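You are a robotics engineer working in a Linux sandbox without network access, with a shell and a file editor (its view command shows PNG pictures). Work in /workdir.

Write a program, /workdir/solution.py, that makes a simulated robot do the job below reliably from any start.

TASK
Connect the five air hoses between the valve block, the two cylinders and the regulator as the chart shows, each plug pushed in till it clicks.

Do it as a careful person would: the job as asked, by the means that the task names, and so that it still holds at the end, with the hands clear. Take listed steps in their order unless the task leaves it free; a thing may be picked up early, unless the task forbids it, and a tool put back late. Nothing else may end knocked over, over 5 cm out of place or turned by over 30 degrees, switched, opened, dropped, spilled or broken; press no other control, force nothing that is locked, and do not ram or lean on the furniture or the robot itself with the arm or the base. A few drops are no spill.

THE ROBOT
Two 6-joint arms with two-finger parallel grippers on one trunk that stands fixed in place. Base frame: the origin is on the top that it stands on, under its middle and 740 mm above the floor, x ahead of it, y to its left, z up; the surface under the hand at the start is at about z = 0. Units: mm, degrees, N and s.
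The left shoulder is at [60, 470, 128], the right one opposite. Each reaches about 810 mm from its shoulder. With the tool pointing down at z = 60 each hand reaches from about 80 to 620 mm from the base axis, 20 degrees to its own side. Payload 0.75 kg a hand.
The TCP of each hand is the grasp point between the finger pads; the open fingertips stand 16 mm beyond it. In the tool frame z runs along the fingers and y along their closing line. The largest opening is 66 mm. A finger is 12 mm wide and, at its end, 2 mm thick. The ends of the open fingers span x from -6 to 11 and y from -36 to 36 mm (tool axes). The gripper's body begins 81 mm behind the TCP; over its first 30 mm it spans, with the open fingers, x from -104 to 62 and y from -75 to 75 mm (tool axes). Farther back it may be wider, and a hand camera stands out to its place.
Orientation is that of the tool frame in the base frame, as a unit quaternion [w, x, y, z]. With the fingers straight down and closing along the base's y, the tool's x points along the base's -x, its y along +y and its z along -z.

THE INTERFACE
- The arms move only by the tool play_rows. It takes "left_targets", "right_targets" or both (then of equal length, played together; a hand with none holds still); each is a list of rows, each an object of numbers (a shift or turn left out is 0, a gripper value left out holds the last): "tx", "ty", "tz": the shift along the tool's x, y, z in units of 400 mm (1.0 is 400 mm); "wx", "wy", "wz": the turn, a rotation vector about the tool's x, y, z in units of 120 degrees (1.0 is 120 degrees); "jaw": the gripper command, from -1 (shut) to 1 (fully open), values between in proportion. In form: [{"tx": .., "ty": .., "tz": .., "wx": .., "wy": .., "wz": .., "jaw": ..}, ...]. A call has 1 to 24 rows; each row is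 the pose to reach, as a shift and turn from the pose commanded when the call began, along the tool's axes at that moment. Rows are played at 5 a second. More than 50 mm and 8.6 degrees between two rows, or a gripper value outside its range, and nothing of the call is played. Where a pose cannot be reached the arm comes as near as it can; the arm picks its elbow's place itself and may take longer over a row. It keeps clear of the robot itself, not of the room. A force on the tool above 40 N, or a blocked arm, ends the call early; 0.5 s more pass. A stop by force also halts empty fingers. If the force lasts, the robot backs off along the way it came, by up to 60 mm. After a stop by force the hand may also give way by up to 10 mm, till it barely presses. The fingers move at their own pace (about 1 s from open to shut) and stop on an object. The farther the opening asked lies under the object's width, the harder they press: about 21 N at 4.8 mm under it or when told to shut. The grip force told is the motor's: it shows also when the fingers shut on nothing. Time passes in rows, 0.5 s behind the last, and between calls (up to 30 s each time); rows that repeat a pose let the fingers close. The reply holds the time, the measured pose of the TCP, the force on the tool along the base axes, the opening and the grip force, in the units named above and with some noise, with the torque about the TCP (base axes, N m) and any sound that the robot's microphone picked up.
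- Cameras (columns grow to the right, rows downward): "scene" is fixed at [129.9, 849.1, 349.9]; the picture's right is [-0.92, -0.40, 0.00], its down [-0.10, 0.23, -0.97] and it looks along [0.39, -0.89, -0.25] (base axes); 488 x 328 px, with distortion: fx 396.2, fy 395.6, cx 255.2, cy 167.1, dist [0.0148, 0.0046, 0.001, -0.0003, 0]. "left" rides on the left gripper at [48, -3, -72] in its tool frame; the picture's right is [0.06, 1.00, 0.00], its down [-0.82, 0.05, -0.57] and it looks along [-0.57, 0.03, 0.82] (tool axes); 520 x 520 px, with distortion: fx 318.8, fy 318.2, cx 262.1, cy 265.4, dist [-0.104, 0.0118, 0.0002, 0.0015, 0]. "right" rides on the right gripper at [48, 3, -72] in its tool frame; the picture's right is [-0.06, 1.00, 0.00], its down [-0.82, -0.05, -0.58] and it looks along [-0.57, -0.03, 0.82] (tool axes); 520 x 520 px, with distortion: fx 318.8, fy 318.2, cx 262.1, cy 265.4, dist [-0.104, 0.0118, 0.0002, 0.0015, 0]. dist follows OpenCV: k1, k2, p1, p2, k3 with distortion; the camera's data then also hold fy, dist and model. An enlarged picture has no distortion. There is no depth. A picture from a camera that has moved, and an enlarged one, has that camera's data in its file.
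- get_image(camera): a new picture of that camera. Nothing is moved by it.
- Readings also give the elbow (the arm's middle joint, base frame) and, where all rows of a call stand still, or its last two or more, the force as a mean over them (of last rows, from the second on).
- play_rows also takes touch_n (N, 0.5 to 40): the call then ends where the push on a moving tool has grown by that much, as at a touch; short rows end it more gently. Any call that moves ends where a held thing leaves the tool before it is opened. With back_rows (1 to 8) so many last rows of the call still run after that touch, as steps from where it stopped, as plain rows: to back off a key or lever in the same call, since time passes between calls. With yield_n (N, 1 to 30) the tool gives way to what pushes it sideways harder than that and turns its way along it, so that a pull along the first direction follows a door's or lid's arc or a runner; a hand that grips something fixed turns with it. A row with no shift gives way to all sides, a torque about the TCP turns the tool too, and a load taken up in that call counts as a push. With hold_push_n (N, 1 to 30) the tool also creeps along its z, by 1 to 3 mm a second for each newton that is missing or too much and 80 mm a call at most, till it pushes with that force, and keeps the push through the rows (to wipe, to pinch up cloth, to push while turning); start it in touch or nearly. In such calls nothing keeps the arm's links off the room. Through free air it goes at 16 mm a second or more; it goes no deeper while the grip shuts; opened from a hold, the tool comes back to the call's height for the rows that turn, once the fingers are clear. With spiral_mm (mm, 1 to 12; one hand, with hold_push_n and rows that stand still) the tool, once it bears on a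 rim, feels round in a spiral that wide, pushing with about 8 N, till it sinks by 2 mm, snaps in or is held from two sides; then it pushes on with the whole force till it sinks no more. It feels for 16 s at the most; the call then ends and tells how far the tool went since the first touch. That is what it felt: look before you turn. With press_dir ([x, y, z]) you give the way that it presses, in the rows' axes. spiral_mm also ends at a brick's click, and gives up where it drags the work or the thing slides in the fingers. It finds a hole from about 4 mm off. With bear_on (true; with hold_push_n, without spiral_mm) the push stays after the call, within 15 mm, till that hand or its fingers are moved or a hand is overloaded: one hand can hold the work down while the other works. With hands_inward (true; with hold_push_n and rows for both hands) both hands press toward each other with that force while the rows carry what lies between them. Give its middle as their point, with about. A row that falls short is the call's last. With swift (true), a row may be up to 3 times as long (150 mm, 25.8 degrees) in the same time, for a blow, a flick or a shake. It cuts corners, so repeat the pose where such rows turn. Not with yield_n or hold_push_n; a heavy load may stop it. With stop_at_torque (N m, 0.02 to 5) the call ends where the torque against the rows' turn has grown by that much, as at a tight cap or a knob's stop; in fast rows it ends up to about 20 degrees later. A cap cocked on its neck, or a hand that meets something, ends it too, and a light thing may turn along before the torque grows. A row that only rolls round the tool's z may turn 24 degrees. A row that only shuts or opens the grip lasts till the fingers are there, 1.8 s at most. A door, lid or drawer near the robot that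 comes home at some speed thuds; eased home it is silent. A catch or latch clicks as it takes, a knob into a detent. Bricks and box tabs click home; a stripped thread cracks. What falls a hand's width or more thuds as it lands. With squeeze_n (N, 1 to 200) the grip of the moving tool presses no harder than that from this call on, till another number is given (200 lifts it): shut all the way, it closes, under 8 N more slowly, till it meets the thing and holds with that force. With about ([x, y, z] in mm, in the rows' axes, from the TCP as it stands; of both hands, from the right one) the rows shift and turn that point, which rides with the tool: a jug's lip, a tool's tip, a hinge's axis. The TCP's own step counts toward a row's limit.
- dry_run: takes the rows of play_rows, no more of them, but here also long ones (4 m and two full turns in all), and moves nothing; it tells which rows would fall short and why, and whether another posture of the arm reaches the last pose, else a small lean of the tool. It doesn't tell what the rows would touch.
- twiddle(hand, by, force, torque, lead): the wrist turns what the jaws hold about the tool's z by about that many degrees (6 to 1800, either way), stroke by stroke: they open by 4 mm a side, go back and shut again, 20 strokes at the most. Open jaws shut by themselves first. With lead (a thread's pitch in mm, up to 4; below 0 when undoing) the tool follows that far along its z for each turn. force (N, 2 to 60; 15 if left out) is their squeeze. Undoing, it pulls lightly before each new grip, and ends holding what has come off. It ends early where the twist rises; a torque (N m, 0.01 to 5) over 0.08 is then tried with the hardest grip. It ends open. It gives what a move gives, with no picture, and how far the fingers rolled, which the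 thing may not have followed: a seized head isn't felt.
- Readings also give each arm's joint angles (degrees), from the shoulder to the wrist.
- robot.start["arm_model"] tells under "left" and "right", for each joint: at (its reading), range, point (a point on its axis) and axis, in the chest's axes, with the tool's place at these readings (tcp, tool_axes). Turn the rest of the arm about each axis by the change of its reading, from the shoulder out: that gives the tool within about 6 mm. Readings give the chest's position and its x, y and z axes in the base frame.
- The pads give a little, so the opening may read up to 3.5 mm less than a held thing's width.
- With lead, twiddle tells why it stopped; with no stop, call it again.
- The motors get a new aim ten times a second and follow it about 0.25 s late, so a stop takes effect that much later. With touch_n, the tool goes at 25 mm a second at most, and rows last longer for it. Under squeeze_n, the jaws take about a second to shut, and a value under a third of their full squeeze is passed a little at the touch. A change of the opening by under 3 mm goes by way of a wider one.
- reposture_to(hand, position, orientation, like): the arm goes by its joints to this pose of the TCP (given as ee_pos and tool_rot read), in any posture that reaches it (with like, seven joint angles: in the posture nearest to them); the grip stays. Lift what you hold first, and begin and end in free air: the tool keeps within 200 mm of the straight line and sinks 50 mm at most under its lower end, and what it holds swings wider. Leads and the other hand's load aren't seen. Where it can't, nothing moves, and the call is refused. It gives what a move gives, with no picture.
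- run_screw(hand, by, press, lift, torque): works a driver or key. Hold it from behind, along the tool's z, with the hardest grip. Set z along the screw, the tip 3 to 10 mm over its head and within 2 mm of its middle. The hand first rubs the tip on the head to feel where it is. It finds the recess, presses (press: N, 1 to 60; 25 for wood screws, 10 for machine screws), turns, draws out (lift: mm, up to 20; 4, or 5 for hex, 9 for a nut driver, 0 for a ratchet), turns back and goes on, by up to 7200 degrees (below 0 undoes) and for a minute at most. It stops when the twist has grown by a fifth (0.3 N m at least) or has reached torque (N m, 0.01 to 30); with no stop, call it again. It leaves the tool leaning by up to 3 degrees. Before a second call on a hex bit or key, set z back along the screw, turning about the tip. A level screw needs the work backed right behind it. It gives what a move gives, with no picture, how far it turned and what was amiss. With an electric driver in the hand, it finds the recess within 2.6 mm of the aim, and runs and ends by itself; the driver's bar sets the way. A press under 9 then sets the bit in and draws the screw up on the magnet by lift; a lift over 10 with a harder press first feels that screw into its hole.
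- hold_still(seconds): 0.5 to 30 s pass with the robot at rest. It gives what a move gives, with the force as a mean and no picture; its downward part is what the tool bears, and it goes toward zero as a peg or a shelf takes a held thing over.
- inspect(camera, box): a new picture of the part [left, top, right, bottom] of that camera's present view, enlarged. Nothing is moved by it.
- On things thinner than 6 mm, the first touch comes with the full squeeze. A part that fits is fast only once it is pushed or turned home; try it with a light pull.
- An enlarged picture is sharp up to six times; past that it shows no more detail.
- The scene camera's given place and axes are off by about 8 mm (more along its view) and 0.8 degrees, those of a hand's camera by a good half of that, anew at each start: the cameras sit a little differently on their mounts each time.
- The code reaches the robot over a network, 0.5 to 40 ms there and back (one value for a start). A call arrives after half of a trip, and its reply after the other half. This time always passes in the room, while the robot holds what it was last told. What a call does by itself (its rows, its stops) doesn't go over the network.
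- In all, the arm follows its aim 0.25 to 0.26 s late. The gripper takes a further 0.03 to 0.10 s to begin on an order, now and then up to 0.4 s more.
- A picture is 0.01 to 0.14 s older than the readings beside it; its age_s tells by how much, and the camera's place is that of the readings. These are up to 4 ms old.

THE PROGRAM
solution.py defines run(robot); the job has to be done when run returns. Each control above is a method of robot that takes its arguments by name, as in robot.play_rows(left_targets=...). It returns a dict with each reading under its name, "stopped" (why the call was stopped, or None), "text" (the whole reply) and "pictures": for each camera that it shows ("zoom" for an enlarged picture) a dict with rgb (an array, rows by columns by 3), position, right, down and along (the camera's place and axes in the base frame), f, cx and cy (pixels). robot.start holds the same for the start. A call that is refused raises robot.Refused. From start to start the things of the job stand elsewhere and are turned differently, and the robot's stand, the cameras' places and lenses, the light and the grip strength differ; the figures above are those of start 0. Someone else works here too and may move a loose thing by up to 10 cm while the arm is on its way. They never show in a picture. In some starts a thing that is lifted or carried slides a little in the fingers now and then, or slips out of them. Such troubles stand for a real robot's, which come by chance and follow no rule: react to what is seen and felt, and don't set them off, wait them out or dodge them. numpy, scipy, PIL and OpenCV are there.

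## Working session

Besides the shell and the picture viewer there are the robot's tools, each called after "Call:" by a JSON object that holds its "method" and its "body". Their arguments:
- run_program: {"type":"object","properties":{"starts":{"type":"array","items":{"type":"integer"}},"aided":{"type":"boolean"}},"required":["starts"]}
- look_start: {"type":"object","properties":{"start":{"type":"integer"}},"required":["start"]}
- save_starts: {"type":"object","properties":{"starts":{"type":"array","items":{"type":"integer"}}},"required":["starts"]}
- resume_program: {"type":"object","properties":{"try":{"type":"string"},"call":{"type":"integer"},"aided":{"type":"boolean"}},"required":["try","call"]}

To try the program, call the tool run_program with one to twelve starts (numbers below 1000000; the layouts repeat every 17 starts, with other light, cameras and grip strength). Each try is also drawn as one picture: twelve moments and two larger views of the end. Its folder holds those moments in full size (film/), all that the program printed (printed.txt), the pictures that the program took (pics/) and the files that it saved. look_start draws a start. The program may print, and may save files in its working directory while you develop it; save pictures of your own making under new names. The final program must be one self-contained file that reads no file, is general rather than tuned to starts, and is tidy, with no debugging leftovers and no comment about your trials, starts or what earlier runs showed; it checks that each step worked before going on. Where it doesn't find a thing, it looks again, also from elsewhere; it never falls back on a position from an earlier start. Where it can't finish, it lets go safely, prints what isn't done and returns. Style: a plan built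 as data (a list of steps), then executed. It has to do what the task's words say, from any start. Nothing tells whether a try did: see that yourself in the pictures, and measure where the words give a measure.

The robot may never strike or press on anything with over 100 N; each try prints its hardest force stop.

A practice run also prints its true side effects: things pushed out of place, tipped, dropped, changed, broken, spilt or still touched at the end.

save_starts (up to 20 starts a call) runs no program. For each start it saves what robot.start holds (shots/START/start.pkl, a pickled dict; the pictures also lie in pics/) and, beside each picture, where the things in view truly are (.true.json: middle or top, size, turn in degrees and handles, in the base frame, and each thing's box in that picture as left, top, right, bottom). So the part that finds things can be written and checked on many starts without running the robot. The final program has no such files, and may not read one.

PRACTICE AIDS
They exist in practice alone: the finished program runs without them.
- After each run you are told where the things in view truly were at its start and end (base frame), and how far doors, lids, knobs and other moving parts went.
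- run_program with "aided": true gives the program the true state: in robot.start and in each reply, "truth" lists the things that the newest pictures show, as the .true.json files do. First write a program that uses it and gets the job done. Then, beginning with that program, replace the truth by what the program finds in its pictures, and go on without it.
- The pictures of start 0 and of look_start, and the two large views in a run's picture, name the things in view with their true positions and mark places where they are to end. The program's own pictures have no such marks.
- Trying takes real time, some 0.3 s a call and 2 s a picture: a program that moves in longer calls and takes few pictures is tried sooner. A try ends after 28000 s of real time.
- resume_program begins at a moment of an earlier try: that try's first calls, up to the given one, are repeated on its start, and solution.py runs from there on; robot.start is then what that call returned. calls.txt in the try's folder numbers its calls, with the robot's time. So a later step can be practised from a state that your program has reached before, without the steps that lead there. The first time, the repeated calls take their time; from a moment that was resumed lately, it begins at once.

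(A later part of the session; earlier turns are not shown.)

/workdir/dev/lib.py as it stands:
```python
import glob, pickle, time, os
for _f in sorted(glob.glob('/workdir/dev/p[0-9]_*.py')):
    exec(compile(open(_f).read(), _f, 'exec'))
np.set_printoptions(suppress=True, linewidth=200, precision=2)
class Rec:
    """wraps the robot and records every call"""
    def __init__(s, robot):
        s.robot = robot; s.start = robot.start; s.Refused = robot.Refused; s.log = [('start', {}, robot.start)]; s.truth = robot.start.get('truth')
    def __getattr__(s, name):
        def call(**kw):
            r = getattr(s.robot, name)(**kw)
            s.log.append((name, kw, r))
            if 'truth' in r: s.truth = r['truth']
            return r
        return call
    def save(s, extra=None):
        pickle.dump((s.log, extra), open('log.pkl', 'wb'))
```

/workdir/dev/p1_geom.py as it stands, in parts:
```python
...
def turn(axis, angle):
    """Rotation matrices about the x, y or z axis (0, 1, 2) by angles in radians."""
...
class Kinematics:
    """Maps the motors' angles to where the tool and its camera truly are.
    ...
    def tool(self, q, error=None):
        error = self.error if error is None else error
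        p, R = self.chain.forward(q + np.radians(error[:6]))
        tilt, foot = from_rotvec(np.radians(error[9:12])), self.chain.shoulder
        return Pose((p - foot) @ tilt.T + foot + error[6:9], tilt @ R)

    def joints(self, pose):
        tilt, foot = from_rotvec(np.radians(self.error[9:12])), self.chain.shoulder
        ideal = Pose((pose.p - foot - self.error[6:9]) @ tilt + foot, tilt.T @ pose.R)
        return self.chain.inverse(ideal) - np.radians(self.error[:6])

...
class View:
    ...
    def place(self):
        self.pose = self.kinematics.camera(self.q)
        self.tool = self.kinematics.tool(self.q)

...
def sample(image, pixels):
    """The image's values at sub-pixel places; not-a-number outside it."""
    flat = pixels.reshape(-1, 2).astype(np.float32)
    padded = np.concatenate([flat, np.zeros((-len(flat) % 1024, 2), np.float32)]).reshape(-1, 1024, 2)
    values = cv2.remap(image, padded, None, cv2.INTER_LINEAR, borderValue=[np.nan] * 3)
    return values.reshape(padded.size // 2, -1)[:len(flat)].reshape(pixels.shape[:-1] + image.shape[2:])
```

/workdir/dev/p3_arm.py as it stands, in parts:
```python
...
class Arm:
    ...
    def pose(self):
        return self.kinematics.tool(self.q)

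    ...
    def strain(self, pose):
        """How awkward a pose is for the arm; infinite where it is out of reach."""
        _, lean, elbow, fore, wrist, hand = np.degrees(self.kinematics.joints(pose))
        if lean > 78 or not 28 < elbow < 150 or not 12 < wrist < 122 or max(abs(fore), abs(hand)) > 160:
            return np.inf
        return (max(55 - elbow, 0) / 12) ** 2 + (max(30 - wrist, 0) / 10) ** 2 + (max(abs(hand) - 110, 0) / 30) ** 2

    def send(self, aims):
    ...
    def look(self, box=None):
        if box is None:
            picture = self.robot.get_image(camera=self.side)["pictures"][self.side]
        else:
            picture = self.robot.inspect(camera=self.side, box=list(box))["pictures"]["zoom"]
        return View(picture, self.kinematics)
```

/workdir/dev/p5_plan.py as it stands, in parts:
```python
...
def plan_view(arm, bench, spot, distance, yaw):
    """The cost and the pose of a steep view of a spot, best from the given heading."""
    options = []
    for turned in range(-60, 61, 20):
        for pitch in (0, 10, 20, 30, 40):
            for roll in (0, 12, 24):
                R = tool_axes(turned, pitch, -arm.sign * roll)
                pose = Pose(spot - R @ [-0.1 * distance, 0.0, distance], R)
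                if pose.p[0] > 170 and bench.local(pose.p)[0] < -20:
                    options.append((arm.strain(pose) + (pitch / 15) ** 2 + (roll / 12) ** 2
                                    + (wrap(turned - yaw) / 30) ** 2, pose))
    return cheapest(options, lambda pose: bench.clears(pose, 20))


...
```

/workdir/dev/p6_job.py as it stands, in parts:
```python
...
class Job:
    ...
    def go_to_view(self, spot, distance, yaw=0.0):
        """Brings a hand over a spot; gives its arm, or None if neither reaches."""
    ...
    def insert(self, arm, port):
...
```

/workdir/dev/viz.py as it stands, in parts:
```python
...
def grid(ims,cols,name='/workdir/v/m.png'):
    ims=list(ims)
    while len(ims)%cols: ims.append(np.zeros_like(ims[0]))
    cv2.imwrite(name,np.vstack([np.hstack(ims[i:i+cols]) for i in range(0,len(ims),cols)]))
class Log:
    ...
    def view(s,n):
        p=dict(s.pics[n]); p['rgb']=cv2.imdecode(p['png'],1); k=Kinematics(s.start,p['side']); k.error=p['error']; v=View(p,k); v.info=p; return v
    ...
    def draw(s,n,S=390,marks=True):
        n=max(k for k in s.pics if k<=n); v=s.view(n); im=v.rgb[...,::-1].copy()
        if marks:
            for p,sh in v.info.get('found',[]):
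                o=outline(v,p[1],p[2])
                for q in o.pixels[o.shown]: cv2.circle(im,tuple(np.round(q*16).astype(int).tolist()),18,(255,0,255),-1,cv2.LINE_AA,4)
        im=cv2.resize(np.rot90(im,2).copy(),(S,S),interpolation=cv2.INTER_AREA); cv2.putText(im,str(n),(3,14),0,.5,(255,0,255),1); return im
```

View /workdir/v/m.png

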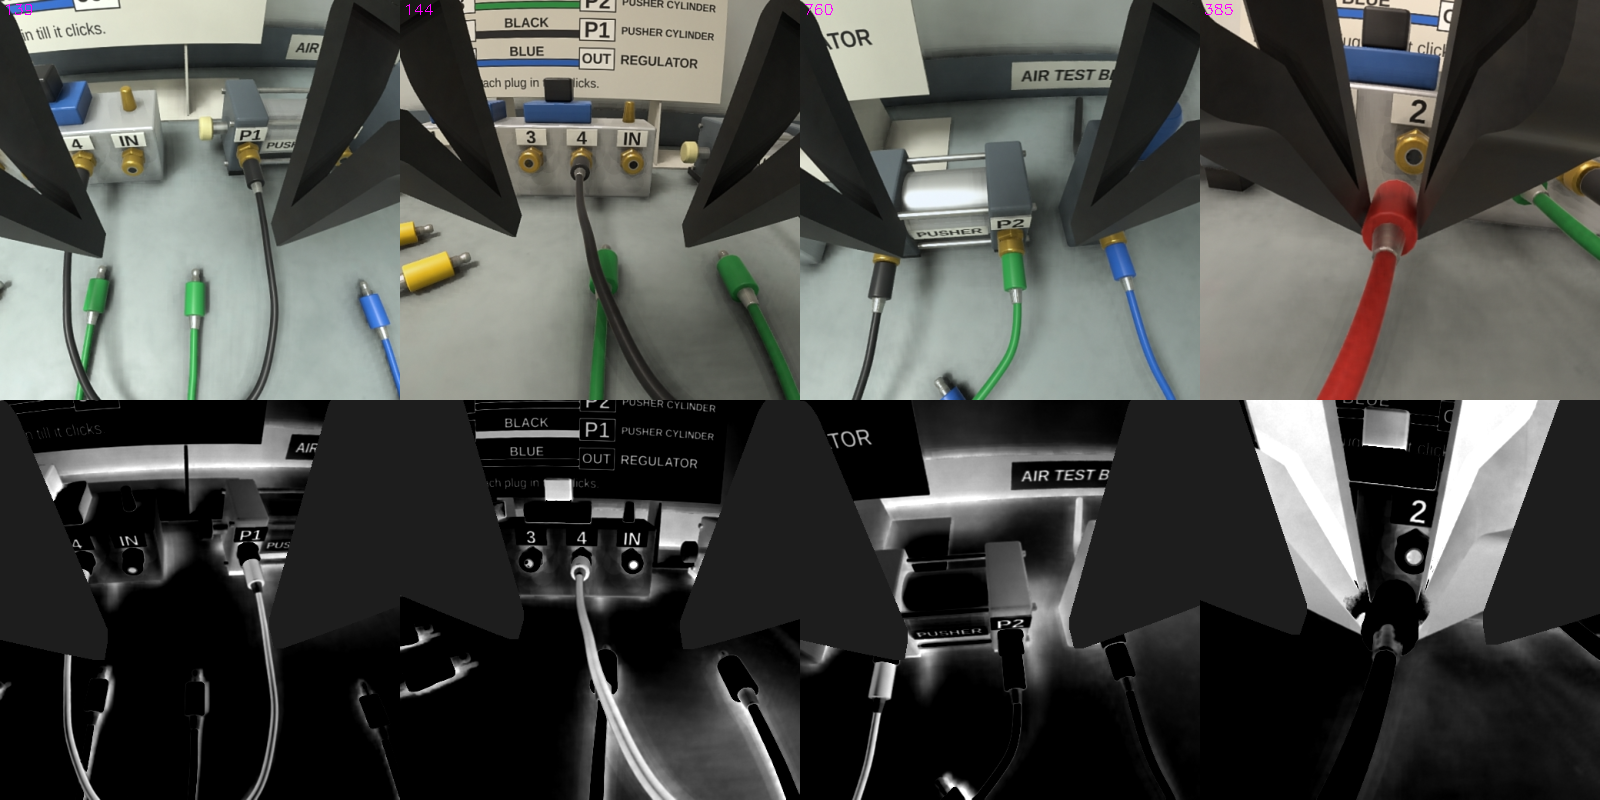

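```bash
cd /workdir; sed -n '765,769p' runs/013_start15/calls.txt | cut -c1-400; grep -n "blocked" runs/013_start9/trace.txt | cut -c1-220; cat > /tmp/a.py <<'E'
import sys; sys.path.insert(0,'/workdir/dev')
from viz import *
L=Log('013_start15'); k=Kinematics(L.start,'right'); c=k.chain; print(c.shoulder,c.upper,c.fore,c.hand)
print(L.start['arm_model']['right']['range'])
for r in ('013_start15','013_start9','013_start0','013_start13'):
  L=Log(r); out=[]
  for n in L.pics:
    v=L.view(n); q=v.q; e=k.chain.shoulder*[1,-SIDES[v.info['side']],1]+(turn(2,q[0])@turn(1,q[1]))[:,2]*c.upper
    out.append((n,*v.tool.p,*np.degrees(q[:3]),*e))
  out=np.array(out); o=out[np.argsort(-np.abs(out[:,8]))]
  _,i=np.unique(np.round(o[:,1:4]/10),axis=0,return_index=True); print(r); print(o[np.sort(i)][:4].round())
E
python3 /tmp/a.py
```

```text
765 928.9 s play_rows
766 928.9 s get_image
767 931.1 s play_rows
768 933.3 s play_rows
769 933.3 s get_image
429:      [912] heard None stopped stopped in row 11 (right hand): the arm was blocked (upper arm on something outside); the commanded pose is now the measured one
430:Setback with the green hose: stopped in row 11 (right hand): the arm was blocked (upper arm on something outside); the commanded pose is now the measured one
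448:      [951] heard None stopped stopped in row 12 (right hand): the arm was blocked (upper arm on something outside); the commanded pose is now the measured one
449:Setback with the green hose: stopped in row 12 (right hand): the arm was blocked (upper arm on something outside); the commanded pose is now the measured one
[  60.  -470.2  128.1] 305.9023700463924 299.9969499844957 199.81526468215583
[[-175.0, 175.0], [-104.0, 70.0], [0.0, 0.0], [2.0, 178.0], [-175.0, 175.0], [-105.0, 126.0], [-175.0, 175.0]]
013_start15
[[ 792.  249. -314.  161.   41.   -8.  112.   26. -499.  431.]
 [ 758.  247. -285.  159.   45.   -5.  109.   42. -489.  433.]
 [ 997.  248. -286.  159.   45.   -4.  109.   43. -487.  433.]
 [ 988.  280. -432.  158.   11.  -13.  116.   -7. -483.  426.]]
013_start9
[[ 893.  241. -344.  160.   36.  -14.  117.   -1. -515.  424.]
 [ 909.  180. -329.  144.   29.  -13.  122.   -2. -504.  426.]
 [ 942.  271. -369.  163.   26.  -12.  115.    2. -498.  427.]
 [ 983.  303. -373.  162.   23.   -6.  110.   29. -483.  432.]]
013_start0
[[ 445.  212. -255.  159.   57.   -6.  110.   44. -495.  433.]
 [ 628.  388. -496.  155.   -4.    7.   98.   97. -473.  432.]
 [ 441.  330. -347.  160.   26.    0.  104.   61. -470.  434.]
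 [ 626.  476. -467.  157.    1.   23.   77.  178. -467.  410.]]
013_start13
[[ 452.  221.  397.  161.  -26.  -24.  123.  -51.  525.  408.]
 [ 440.  178.  272.  145.  -40.  -13.  122.    7.  516.  426.]
 [ 473.  439. -622.  157.  -22.   23.   78.  169. -515.  410.]
 [ 457.  198. -263.  160.   56.   -8.  112.   36. -505.  431.]]
```

View /workdir/runs/013_start15/film/09_962s.png

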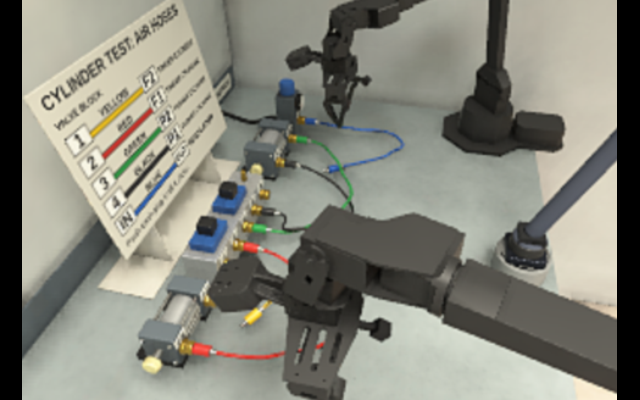

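```bash
cd /workdir; python3 - <<'E'
import re
def sub(f,a,b):
    s=open(f).read(); assert s.count(a)==1,(f,a,s.count(a)); open(f,'w').write(s.replace(a,b))
sub('dev/p1_geom.py','''    padded = np.concatenate([flat, np.zeros((-len(flat) % 1024, 2), np.float32)]).reshape(-1, 1024, 2)''',
'''    padded = np.concatenate([flat, np.zeros((1024 - len(flat) % 1024, 2), np.float32)]).reshape(-1, 1024, 2)''')
sub('dev/p3_arm.py','''        """How awkward a pose is for the arm; infinite where it is out of reach."""
        _, lean, elbow, fore, wrist, hand = np.degrees(self.kinematics.joints(pose))
        if lean > 78 or not 28 < elbow < 150 or not 12 < wrist < 122 or max(abs(fore), abs(hand)) > 160:
            return np.inf
        return (max(55 - elbow, 0) / 12) ** 2 + (max(30 - wrist, 0) / 10) ** 2 + (max(abs(hand) - 110, 0) / 30) ** 2
''','''        """How awkward a pose is; infinite out of reach, and where the arm would jut out behind or aside."""
        _, lean, elbow, fore, wrist, hand = np.degrees(self.kinematics.joints(pose))
        if not (-14 < lean < 78 and 28 < elbow < 150 and 12 < wrist < 122 and max(abs(fore), abs(hand)) < 160
                and abs(pose.p[1]) < 540):
            return np.inf
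        excess = np.array([-lean / 10, (55 - elbow) / 12, (30 - wrist) / 10, (abs(hand) - 110) / 30])
        return np.sum(np.maximum(excess, 0) ** 2)
''')
sub('dev/p5_plan.py','''        for pitch in (0, 10, 20, 30, 40):
            for roll in (0, 12, 24):''','''        for pitch in (-12, 0, 10, 20, 30, 40):
            for roll in (-24, -12, 0, 12, 24):''')
E
cat > solution.py <<'E'
import sys; sys.path.insert(0,'/workdir/dev')
import lib, tracer
from lib import *
def survey(job):
    for side_y in ((-170,-390),(50,270)):
        for x,y in ((-95,side_y[0]),(-95,side_y[1]),(-235,side_y[1]),(-235,side_y[0])):
            arm=job.go_to_view(job.bench.place((x,y,0.0)),215.0)
            if arm is None: print('no view',x,y); continue
            v=arm.look(); tracer.R.pics[v.n]['survey']=True
            print('survey',v.n,arm.side,tracer.f1(v.tool.p),tracer.f1(np.degrees(v.q)))
lib.PLAN=[(Job.calibrate,),(survey,)]
run=tracer.run
E
```

```text
(no output)
```

Call:
{"method": "run_program", "body": {"starts": [0,2,3,4,5,6,7,8,9,10], "aided": true}}

```text
start 0: the program ran to its end; ended at 89 s after 59 calls; force stops 0; side effects: none; picture: runs/014_start0/film.png
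truly, at the start (base frame, mm): red air hose middle [353.0, 368.0, 4.0]; red hose plug middle [485.0, 343.0, 9.0], turned -119.0 degrees; red hose plug middle [445.0, 270.0, 9.0], turned -119.0 degrees; yellow air hose middle [284.0, 37.0, 4.0]; yellow hose plug middle [373.0, 138.0, 9.0], turned -59.0 degrees; yellow hose plug middle [415.0, 66.0, 9.0], turned -59.0 degrees; green air hose middle [228.0, -108.0, 5.0]; green hose plug middle [355.0, -44.0, 8.0], turned -78.0 degrees; green hose plug middle [351.0, -122.0, 9.0], turned -74.0 degrees; black air hose middle [359.0, -4.0, 9.0]; black hose plug middle [484.0, 50.0, 8.0], turned -90.0 degrees; black hose plug middle [484.0, -34.0, 9.0], turned -89.0 degrees; blue air hose middle [247.0, -199.0, 6.0]; blue hose plug middle [373.0, -187.0, 9.0], turned -106.0 degrees; blue hose plug middle [369.0, -264.0, 9.0], turned -101.0 degrees; hose chart middle [676.0, 109.0, 197.0], turned -94.0 degrees
truly, at the end (base frame, mm): red air hose middle [353.0, 368.0, 4.0]; red hose plug middle [485.0, 343.0, 9.0], turned -119.0 degrees; red hose plug middle [445.0, 270.0, 9.0], turned -119.0 degrees; yellow air hose middle [284.0, 37.0, 4.0]; yellow hose plug middle [373.0, 138.0, 9.0], turned -59.0 degrees; yellow hose plug middle [415.0, 66.0, 9.0], turned -59.0 degrees; green air hose middle [228.0, -108.0, 5.0]; green hose plug middle [355.0, -44.0, 8.0], turned -78.0 degrees; green hose plug middle [351.0, -122.0, 9.0], turned -74.0 degrees; black air hose middle [359.0, -4.0, 9.0]; black hose plug middle [484.0, 50.0, 8.0], turned -90.0 degrees; black hose plug middle [484.0, -34.0, 9.0], turned -89.0 degrees; blue air hose middle [247.0, -199.0, 6.0]; blue hose plug middle [373.0, -187.0, 9.0], turned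 -106.0 degrees; blue hose plug middle [369.0, -264.0, 9.0], turned -101.0 degrees; hose chart middle [676.0, 109.0, 197.0], turned -94.0 degrees
survey 59 left [250.9, 96.2, 216.4] [-62.3, 23.7, 65.0, 0.1, 93.4, -61.2] | setbacks 0 tugs 0 line-ups 0 pops 0
calls 59 pics 28 time 88.6 cpu 9

start 2: the program ran to its end; ended at 87 s after 59 calls; force stops 0; side effects: none; picture: runs/014_start2/film.png
truly, at the start (base frame, mm): red air hose middle [332.0, 227.0, 4.0]; red hose plug middle [464.0, 250.0, 9.0], turned -98.0 degrees; red hose plug middle [452.0, 167.0, 9.0], turned -98.0 degrees; yellow air hose middle [253.0, -31.0, 4.0]; yellow hose plug middle [382.0, 8.0, 9.0], turned -91.0 degrees; yellow hose plug middle [380.0, -79.0, 9.0], turned -91.0 degrees; green air hose middle [316.0, -255.0, 4.0]; green hose plug middle [429.0, -182.0, 9.0], turned -76.0 degrees; green hose plug middle [450.0, -264.0, 9.0], turned -76.0 degrees; black air hose middle [342.0, -108.0, 5.0]; black hose plug middle [458.0, -48.0, 8.0], turned -81.0 degrees; black hose plug middle [478.0, -132.0, 8.0], turned -85.0 degrees; blue air hose middle [314.0, -429.0, 4.0]; blue hose plug middle [425.0, -353.0, 9.0], turned -74.0 degrees; blue hose plug middle [448.0, -434.0, 9.0], turned -74.0 degrees; hose chart middle [692.0, 43.0, 197.0], turned -97.0 degrees
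truly, at the end (base frame, mm): red air hose middle [332.0, 227.0, 4.0]; red hose plug middle [464.0, 250.0, 9.0], turned -98.0 degrees; red hose plug middle [452.0, 167.0, 9.0], turned -98.0 degrees; yellow air hose middle [253.0, -31.0, 4.0]; yellow hose plug middle [382.0, 8.0, 9.0], turned -91.0 degrees; yellow hose plug middle [380.0, -79.0, 9.0], turned -91.0 degrees; green air hose middle [316.0, -255.0, 4.0]; green hose plug middle [429.0, -182.0, 9.0], turned -76.0 degrees; green hose plug middle [450.0, -264.0, 9.0], turned -76.0 degrees; black air hose middle [342.0, -108.0, 5.0]; black hose plug middle [458.0, -48.0, 8.0], turned -81.0 degrees; black hose plug middle [478.0, -132.0, 8.0], turned -85.0 degrees; blue air hose middle [314.0, -429.0, 4.0]; blue hose plug middle [425.0, -353.0, 9.0], turned -74.0 degrees; blue hose plug middle [448.0, -434.0, 9.0], turned -74.0 degrees; hose chart middle [692.0, 43.0, 197.0], turned -97.0 degrees
survey 59 left [244.2, 53.1, 217.9] [-65.2, 30.3, 54.0, -5.1, 91.3, -60.4] | setbacks 0 tugs 0 line-ups 0 pops 0
calls 59 pics 28 time 87.1 cpu 9

start 3: the program ran to its end; ended at 87 s after 59 calls; force stops 0; side effects: none; picture: runs/014_start3/film.png
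truly, at the start (base frame, mm): red air hose middle [197.0, 53.0, 4.0]; red hose plug middle [293.0, 148.0, 9.0], turned -64.0 degrees; red hose plug middle [330.0, 72.0, 9.0], turned -64.0 degrees; yellow air hose middle [313.0, 129.0, 10.0]; yellow hose plug middle [447.0, 113.0, 9.0], turned -121.0 degrees; yellow hose plug middle [404.0, 41.0, 9.0], turned -121.0 degrees; green air hose middle [183.0, -123.0, 5.0]; green hose plug middle [313.0, -91.0, 9.0], turned -94.0 degrees; green hose plug middle [307.0, -175.0, 9.0], turned -95.0 degrees; black air hose middle [330.0, -179.0, 4.0]; black hose plug middle [434.0, -94.0, 9.0], turned -69.0 degrees; black hose plug middle [464.0, -173.0, 9.0], turned -69.0 degrees; blue air hose middle [273.0, -384.0, 4.0]; blue hose plug middle [400.0, -339.0, 9.0], turned -88.0 degrees; blue hose plug middle [402.0, -423.0, 9.0], turned -88.0 degrees; hose chart middle [709.0, 39.0, 197.0], turned -90.0 degrees
truly, at the end (base frame, mm): red air hose middle [197.0, 53.0, 4.0]; red hose plug middle [293.0, 148.0, 9.0], turned -64.0 degrees; red hose plug middle [330.0, 72.0, 9.0], turned -64.0 degrees; yellow air hose middle [313.0, 129.0, 10.0]; yellow hose plug middle [447.0, 113.0, 9.0], turned -121.0 degrees; yellow hose plug middle [404.0, 41.0, 9.0], turned -121.0 degrees; green air hose middle [183.0, -123.0, 5.0]; green hose plug middle [313.0, -91.0, 9.0], turned -94.0 degrees; green hose plug middle [307.0, -175.0, 9.0], turned -95.0 degrees; black air hose middle [330.0, -179.0, 4.0]; black hose plug middle [434.0, -94.0, 9.0], turned -69.0 degrees; black hose plug middle [464.0, -173.0, 9.0], turned -69.0 degrees; blue air hose middle [273.0, -384.0, 4.0]; blue hose plug middle [400.0, -339.0, 9.0], turned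 -88.0 degrees; blue hose plug middle [402.0, -423.0, 9.0], turned -88.0 degrees
survey 59 left [258.3, 44.3, 215.5] [-65.7, 33.9, 50.0, 2.6, 98.6, -67.3] | setbacks 0 tugs 0 line-ups 0 pops 0
calls 59 pics 28 time 87.3 cpu 9

start 4: the program ran to its end; ended at 87 s after 59 calls; force stops 0; side effects: none; picture: runs/014_start4/film.png
truly, at the start (base frame, mm): red air hose middle [305.0, 184.0, 5.0]; red hose plug middle [376.0, 291.0, 9.0], turned -57.0 degrees; red hose plug middle [431.0, 239.0, 9.0], turned -48.0 degrees; yellow air hose middle [315.0, 144.0, 7.0]; yellow hose plug middle [452.0, 156.0, 8.0], turned -101.0 degrees; yellow hose plug middle [427.0, 85.0, 8.0], turned -97.0 degrees; green air hose middle [222.0, -119.0, 4.0]; green hose plug middle [326.0, -35.0, 9.0], turned -69.0 degrees; green hose plug middle [356.0, -114.0, 9.0], turned -69.0 degrees; black air hose middle [349.0, 26.0, 7.0]; black hose plug middle [480.0, 28.0, 9.0], turned -105.0 degrees; black hose plug middle [458.0, -53.0, 9.0], turned -105.0 degrees; blue air hose middle [356.0, -322.0, 4.0]; blue hose plug middle [442.0, -220.0, 9.0], turned -58.0 degrees; blue hose plug middle [486.0, -291.0, 9.0], turned -58.0 degrees; hose chart middle [696.0, 40.0, 197.0], turned -85.0 degrees
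truly, at the end (base frame, mm): red air hose middle [305.0, 184.0, 5.0]; red hose plug middle [376.0, 291.0, 9.0], turned -57.0 degrees; red hose plug middle [431.0, 239.0, 9.0], turned -48.0 degrees; yellow air hose middle [315.0, 144.0, 7.0]; yellow hose plug middle [452.0, 156.0, 8.0], turned -101.0 degrees; yellow hose plug middle [427.0, 85.0, 8.0], turned -97.0 degrees; green air hose middle [222.0, -119.0, 4.0]; green hose plug middle [326.0, -35.0, 9.0], turned -69.0 degrees; green hose plug middle [356.0, -114.0, 9.0], turned -69.0 degrees; black air hose middle [349.0, 26.0, 7.0]; black hose plug middle [480.0, 28.0, 9.0], turned -105.0 degrees; black hose plug middle [458.0, -53.0, 9.0], turned -105.0 degrees; blue air hose middle [356.0, -322.0, 4.0]; blue hose plug middle [442.0, -220.0, 9.0], turned -58.0 degrees; blue hose plug middle [486.0, -291.0, 9.0], turned -58.0 degrees; hose chart middle [696.0, 40.0, 197.0], turned -85.0 degrees
survey 59 left [253.1, 95.6, 217.2] [-64.3, 23.3, 65.4, 2.8, 91.2, -66.0] | setbacks 0 tugs 0 line-ups 0 pops 0
calls 59 pics 28 time 87.3 cpu 9

start 5: the program ran to its end; ended at 88 s after 59 calls; force stops 0; side effects: none; picture: runs/014_start5/film.png
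truly, at the start (base frame, mm): red air hose middle [306.0, 317.0, 4.0]; red hose plug middle [440.0, 324.0, 9.0], turned -105.0 degrees; red hose plug middle [418.0, 243.0, 9.0], turned -105.0 degrees; yellow air hose middle [311.0, 195.0, 4.0]; yellow hose plug middle [440.0, 159.0, 9.0], turned -124.0 degrees; yellow hose plug middle [393.0, 89.0, 9.0], turned -124.0 degrees; green air hose middle [234.0, -108.0, 4.0]; green hose plug middle [368.0, -119.0, 9.0], turned -113.0 degrees; green hose plug middle [335.0, -196.0, 9.0], turned -113.0 degrees; black air hose middle [355.0, -156.0, 8.0]; black hose plug middle [446.0, -60.0, 9.0], turned -60.0 degrees; black hose plug middle [487.0, -134.0, 9.0], turned -60.0 degrees; blue air hose middle [316.0, -308.0, 4.0]; blue hose plug middle [445.0, -272.0, 9.0], turned -93.0 degrees; blue hose plug middle [441.0, -356.0, 9.0], turned -93.0 degrees; hose chart middle [698.0, 64.0, 197.0], turned -89.0 degrees
truly, at the end (base frame, mm): red air hose middle [306.0, 317.0, 4.0]; red hose plug middle [440.0, 324.0, 9.0], turned -105.0 degrees; red hose plug middle [418.0, 243.0, 9.0], turned -105.0 degrees; yellow air hose middle [311.0, 195.0, 4.0]; yellow hose plug middle [440.0, 159.0, 9.0], turned -124.0 degrees; yellow hose plug middle [393.0, 89.0, 9.0], turned -124.0 degrees; green air hose middle [234.0, -108.0, 4.0]; green hose plug middle [368.0, -119.0, 9.0], turned -113.0 degrees; green hose plug middle [335.0, -196.0, 9.0], turned -113.0 degrees; black air hose middle [355.0, -156.0, 8.0]; black hose plug middle [446.0, -60.0, 9.0], turned -60.0 degrees; black hose plug middle [487.0, -134.0, 9.0], turned -60.0 degrees; blue air hose middle [316.0, -308.0, 4.0]; blue hose plug middle [445.0, -272.0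, 9.0], turned -93.0 degrees; blue hose plug middle [441.0, -356.0, 9.0], turned -93.0 degrees; hose chart middle [698.0, 64.0, 197.0], turned -89.0 degrees
survey 59 left [254.1, 97.4, 215.8] [-61.2, 23.1, 65.6, -1.0, 94.1, -59.2] | setbacks 0 tugs 0 line-ups 0 pops 0
calls 59 pics 28 time 88.1 cpu 9

start 6: the program ran to its end; ended at 88 s after 59 calls; force stops 0; side effects: none; picture: runs/014_start6/film.png
truly, at the start (base frame, mm): red air hose middle [320.0, 238.0, 4.0]; red hose plug middle [421.0, 326.0, 9.0], turned -68.0 degrees; red hose plug middle [453.0, 248.0, 9.0], turned -68.0 degrees; yellow air hose middle [248.0, 89.0, 4.0]; yellow hose plug middle [371.0, 142.0, 9.0], turned -85.0 degrees; yellow hose plug middle [379.0, 58.0, 9.0], turned -85.0 degrees; green air hose middle [282.0, -159.0, 6.0]; green hose plug middle [402.0, -99.0, 9.0], turned -80.0 degrees; green hose plug middle [415.0, -182.0, 8.0], turned -82.0 degrees; black air hose middle [361.0, -91.0, 4.0]; black hose plug middle [480.0, -28.0, 9.0], turned -80.0 degrees; black hose plug middle [494.0, -111.0, 9.0], turned -80.0 degrees; blue air hose middle [298.0, -391.0, 4.0]; blue hose plug middle [400.0, -304.0, 9.0], turned -68.0 degrees; blue hose plug middle [432.0, -382.0, 9.0], turned -68.0 degrees; hose chart middle [708.0, 47.0, 197.0], turned -88.0 degrees
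truly, at the end (base frame, mm): red air hose middle [320.0, 238.0, 4.0]; red hose plug middle [421.0, 326.0, 9.0], turned -68.0 degrees; red hose plug middle [453.0, 248.0, 9.0], turned -68.0 degrees; yellow air hose middle [248.0, 89.0, 4.0]; yellow hose plug middle [371.0, 142.0, 9.0], turned -85.0 degrees; yellow hose plug middle [379.0, 58.0, 9.0], turned -85.0 degrees; green air hose middle [282.0, -159.0, 6.0]; green hose plug middle [402.0, -99.0, 9.0], turned -80.0 degrees; green hose plug middle [415.0, -182.0, 8.0], turned -82.0 degrees; black air hose middle [361.0, -91.0, 4.0]; black hose plug middle [480.0, -28.0, 9.0], turned -80.0 degrees; black hose plug middle [494.0, -111.0, 9.0], turned -80.0 degrees; blue air hose middle [298.0, -391.0, 4.0]; blue hose plug middle [400.0, -304.0, 9.0], turned -68.0 degrees; blue hose plug middle [432.0, -382.0, 9.0], turned -68.0 degrees
survey 59 left [249.6, 98.8, 215.0] [-65.0, 23.4, 66.0, 2.7, 89.2, -60.0] | setbacks 0 tugs 0 line-ups 0 pops 0
calls 59 pics 28 time 87.6 cpu 9

start 7: the program ran to its end; ended at 87 s after 59 calls; force stops 0; side effects: none; picture: runs/014_start7/film.png
truly, at the start (base frame, mm): red air hose middle [304.0, 160.0, 4.0]; red hose plug middle [428.0, 209.0, 9.0], turned -88.0 degrees; red hose plug middle [433.0, 126.0, 9.0], turned -87.0 degrees; yellow air hose middle [333.0, 214.0, 5.0]; yellow hose plug middle [464.0, 252.0, 8.0], turned -92.0 degrees; yellow hose plug middle [457.0, 168.0, 9.0], turned -92.0 degrees; green air hose middle [237.0, -158.0, 6.0]; green hose plug middle [363.0, -97.0, 9.0], turned -80.0 degrees; green hose plug middle [365.0, -200.0, 9.0], turned -89.0 degrees; black air hose middle [343.0, -85.0, 4.0]; black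 hose plug middle [460.0, -14.0, 9.0], turned -76.0 degrees; black hose plug middle [473.0, -97.0, 9.0], turned -75.0 degrees; blue air hose middle [278.0, -344.0, 4.0]; blue hose plug middle [383.0, -261.0, 9.0], turned -70.0 degrees; blue hose plug middle [412.0, -339.0, 9.0], turned -70.0 degrees; hose chart middle [698.0, 13.0, 197.0], turned -87.0 degrees
truly, at the end (base frame, mm): red air hose middle [304.0, 160.0, 4.0]; red hose plug middle [428.0, 209.0, 9.0], turned -88.0 degrees; red hose plug middle [433.0, 126.0, 9.0], turned -87.0 degrees; yellow air hose middle [333.0, 214.0, 5.0]; yellow hose plug middle [464.0, 252.0, 8.0], turned -92.0 degrees; yellow hose plug middle [457.0, 168.0, 9.0], turned -92.0 degrees; green air hose middle [237.0, -158.0, 6.0]; green hose plug middle [363.0, -97.0, 9.0], turned -80.0 degrees; green hose plug middle [365.0, -200.0, 9.0], turned -89.0 degrees; black air hose middle [343.0, -85.0, 4.0]; black hose plug middle [460.0, -14.0, 9.0], turned -76.0 degrees; black hose plug middle [473.0, -97.0, 9.0], turned -75.0 degrees; blue air hose middle [278.0, -344.0, 4.0]; blue hose plug middle [383.0, -261.0, 9.0], turned -70.0 degrees; blue hose plug middle [412.0, -339.0, 9.0], turned -70.0 degrees
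survey 59 left [247.2, 99.0, 215.0] [-64.7, 21.7, 67.7, 0.7, 86.8, -65.5] | setbacks 0 tugs 0 line-ups 0 pops 0
calls 59 pics 28 time 87.0 cpu 9

start 8: the program ran to its end; ended at 88 s after 59 calls; force stops 0; side effects: none; picture: runs/014_start8/film.png
truly, at the start (base frame, mm): red air hose middle [303.0, 237.0, 4.0]; red hose plug middle [428.0, 286.0, 9.0], turned -87.0 degrees; red hose plug middle [433.0, 202.0, 9.0], turned -87.0 degrees; yellow air hose middle [287.0, 108.0, 4.0]; yellow hose plug middle [416.0, 154.0, 9.0], turned -87.0 degrees; yellow hose plug middle [412.0, 84.0, 9.0], turned -79.0 degrees; green air hose middle [235.0, -215.0, 9.0]; green hose plug middle [307.0, -101.0, 9.0], turned -53.0 degrees; green hose plug middle [370.0, -182.0, 9.0], turned -60.0 degrees; black air hose middle [291.0, 7.0, 5.0]; black hose plug middle [416.0, -5.0, 8.0], turned -113.0 degrees; black hose plug middle [410.0, -45.0, 8.0], turned -98.0 degrees; blue air hose middle [229.0, -248.0, 4.0]; blue hose plug middle [353.0, -299.0, 9.0], turned -129.0 degrees; blue hose plug middle [313.0, -344.0, 9.0], turned -119.0 degrees; hose chart middle [715.0, -53.0, 197.0], turned -89.0 degrees
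truly, at the end (base frame, mm): red air hose middle [303.0, 237.0, 4.0]; red hose plug middle [428.0, 286.0, 9.0], turned -87.0 degrees; red hose plug middle [433.0, 202.0, 9.0], turned -87.0 degrees; yellow air hose middle [287.0, 108.0, 4.0]; yellow hose plug middle [416.0, 154.0, 9.0], turned -87.0 degrees; yellow hose plug middle [412.0, 84.0, 9.0], turned -79.0 degrees; green air hose middle [235.0, -215.0, 9.0]; green hose plug middle [307.0, -101.0, 9.0], turned -53.0 degrees; green hose plug middle [370.0, -182.0, 9.0], turned -60.0 degrees; black air hose middle [291.0, 7.0, 5.0]; black hose plug middle [416.0, -5.0, 8.0], turned -113.0 degrees; black hose plug middle [410.0, -45.0, 8.0], turned -98.0 degrees; blue air hose middle [229.0, -248.0, 4.0]; blue hose plug middle [353.0, -299.0, 9.0], turned -129.0 degrees; blue hose plug middle [313.0, -344.0, 9.0], turned -119.0 degrees
survey 59 left [250.3, 99.0, 215.1] [-62.9, 21.9, 67.3, -1.2, 90.1, -60.2] | setbacks 0 tugs 0 line-ups 0 pops 0
calls 59 pics 28 time 88.3 cpu 9

start 9: the program ran to its end; ended at 87 s after 59 calls; force stops 0; side effects: none; picture: runs/014_start9/film.png
truly, at the start (base frame, mm): red air hose middle [293.0, 203.0, 6.0]; red hose plug middle [390.0, 301.0, 9.0], turned -61.0 degrees; red hose plug middle [423.0, 222.0, 9.0], turned -62.0 degrees; yellow air hose middle [317.0, 110.0, 6.0]; yellow hose plug middle [439.0, 142.0, 8.0], turned -98.0 degrees; yellow hose plug middle [448.0, 60.0, 9.0], turned -95.0 degrees; green air hose middle [329.0, -174.0, 4.0]; green hose plug middle [450.0, -121.0, 9.0], turned -88.0 degrees; green hose plug middle [461.0, -205.0, 9.0], turned -84.0 degrees; black air hose middle [367.0, 20.0, 6.0]; black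 hose plug middle [477.0, 99.0, 9.0], turned -74.0 degrees; black hose plug middle [502.0, 16.0, 9.0], turned -73.0 degrees; blue air hose middle [240.0, -190.0, 6.0]; blue hose plug middle [360.0, -213.0, 14.0], turned -119.0 degrees; blue hose plug middle [362.0, -239.0, 9.0], turned -98.0 degrees; hose chart middle [703.0, 70.0, 197.0], turned -90.0 degrees
truly, at the end (base frame, mm): red air hose middle [293.0, 203.0, 6.0]; red hose plug middle [390.0, 301.0, 9.0], turned -61.0 degrees; red hose plug middle [423.0, 222.0, 9.0], turned -62.0 degrees; yellow air hose middle [317.0, 110.0, 6.0]; yellow hose plug middle [439.0, 142.0, 8.0], turned -98.0 degrees; yellow hose plug middle [448.0, 60.0, 9.0], turned -95.0 degrees; green air hose middle [329.0, -174.0, 4.0]; green hose plug middle [450.0, -121.0, 9.0], turned -88.0 degrees; green hose plug middle [461.0, -205.0, 9.0], turned -84.0 degrees; black air hose middle [367.0, 20.0, 6.0]; black hose plug middle [477.0, 99.0, 9.0], turned -74.0 degrees; black hose plug middle [502.0, 16.0, 9.0], turned -73.0 degrees; blue air hose middle [240.0, -190.0, 6.0]; blue hose plug middle [360.0, -213.0, 14.0], turned -119.0 degrees; blue hose plug middle [362.0, -239.0, 9.0], turned -98.0 degrees
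survey 59 left [249.4, 95.3, 217.4] [-62.2, 23.4, 65.0, -1.4, 92.1, -63.7] | setbacks 0 tugs 0 line-ups 0 pops 0
calls 59 pics 28 time 87.0 cpu 8

start 10: the program ran to its end; ended at 88 s after 59 calls; force stops 0; side effects: none; picture: runs/014_start10/film.png
truly, at the start (base frame, mm): red air hose middle [289.0, 151.0, 4.0]; red hose plug middle [419.0, 188.0, 9.0], turned -92.0 degrees; red hose plug middle [415.0, 105.0, 9.0], turned -92.0 degrees; yellow air hose middle [222.0, -8.0, 6.0]; yellow hose plug middle [337.0, 61.0, 9.0], turned -76.0 degrees; yellow hose plug middle [354.0, -15.0, 9.0], turned -76.0 degrees; green air hose middle [196.0, -222.0, 4.0]; green hose plug middle [330.0, -224.0, 9.0], turned -109.0 degrees; green hose plug middle [302.0, -303.0, 9.0], turned -109.0 degrees; black air hose middle [204.0, -68.0, 5.0]; black hose plug middle [335.0, -76.0, 9.0], turned -111.0 degrees; black hose plug middle [313.0, -145.0, 9.0], turned -108.0 degrees; blue air hose middle [292.0, -355.0, 4.0]; blue hose plug middle [426.0, -327.0, 9.0], turned -101.0 degrees; blue hose plug middle [411.0, -409.0, 9.0], turned -101.0 degrees; hose chart middle [654.0, 11.0, 197.0], turned -93.0 degrees
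truly, at the end (base frame, mm): red air hose middle [289.0, 151.0, 4.0]; red hose plug middle [419.0, 188.0, 9.0], turned -92.0 degrees; red hose plug middle [415.0, 105.0, 9.0], turned -92.0 degrees; yellow air hose middle [222.0, -8.0, 6.0]; yellow hose plug middle [337.0, 61.0, 9.0], turned -76.0 degrees; yellow hose plug middle [354.0, -15.0, 9.0], turned -76.0 degrees; green air hose middle [196.0, -222.0, 4.0]; green hose plug middle [330.0, -224.0, 9.0], turned -109.0 degrees; green hose plug middle [302.0, -303.0, 9.0], turned -109.0 degrees; black air hose middle [204.0, -68.0, 5.0]; black hose plug middle [335.0, -76.0, 9.0], turned -111.0 degrees; black hose plug middle [313.0, -145.0, 9.0], turned -108.0 degrees; blue air hose middle [292.0, -355.0, 4.0]; blue hose plug middle [426.0, -327.0, 9.0], turned -101.0 degrees; blue hose plug middle [411.0, -409.0, 9.0], turned -101.0 degrees
survey 59 left [173.9, 16.4, 201.4] [-79.8, 30.3, 58.9, 11.1, 89.0, -63.7] | setbacks 0 tugs 0 line-ups 0 pops 0
calls 59 pics 28 time 88.1 cpu 9
```

```bash
cd /workdir; grep -h "calib share" runs/014_*/trace.txt | cut -c1-50; grep -h -E "Setback|no view" runs/014_*/trace.txt | head; cat > /tmp/a.py <<'E'
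import sys; sys.path.insert(0,'/workdir/dev')
from viz import *
ims=[]
for r in ('014_start3','014_start10'):
    L=Log(r); ims+=[L.draw(n,400) for n in L.pics if L.pics[n].get('survey')]
grid(ims,4)
E
python3 /tmp/a.py
```

```text
calib share 0.93 [508.71  41.69  -0.48] {'left': (
calib share 0.92 [460.33 -58.39  -0.41] {'left': (
calib share 0.92 [502.55   4.24   1.03] {'left': (
calib share 0.88 [515.37  -8.85  -0.41] {'left': (
calib share 0.88 [511.61  44.68   0.12] {'left': (
calib share 0.92 [511.42  43.8   -0.32] {'left': (
calib share 0.91 [508.47  50.06   0.68] {'left': (
calib share 0.88 [506.34  51.82   0.89] {'left': (
calib share 0.92 [510.29  47.82   0.33] {'left': (
calib share 0.96 [506.47  44.94  -0.14] {'left': (
```

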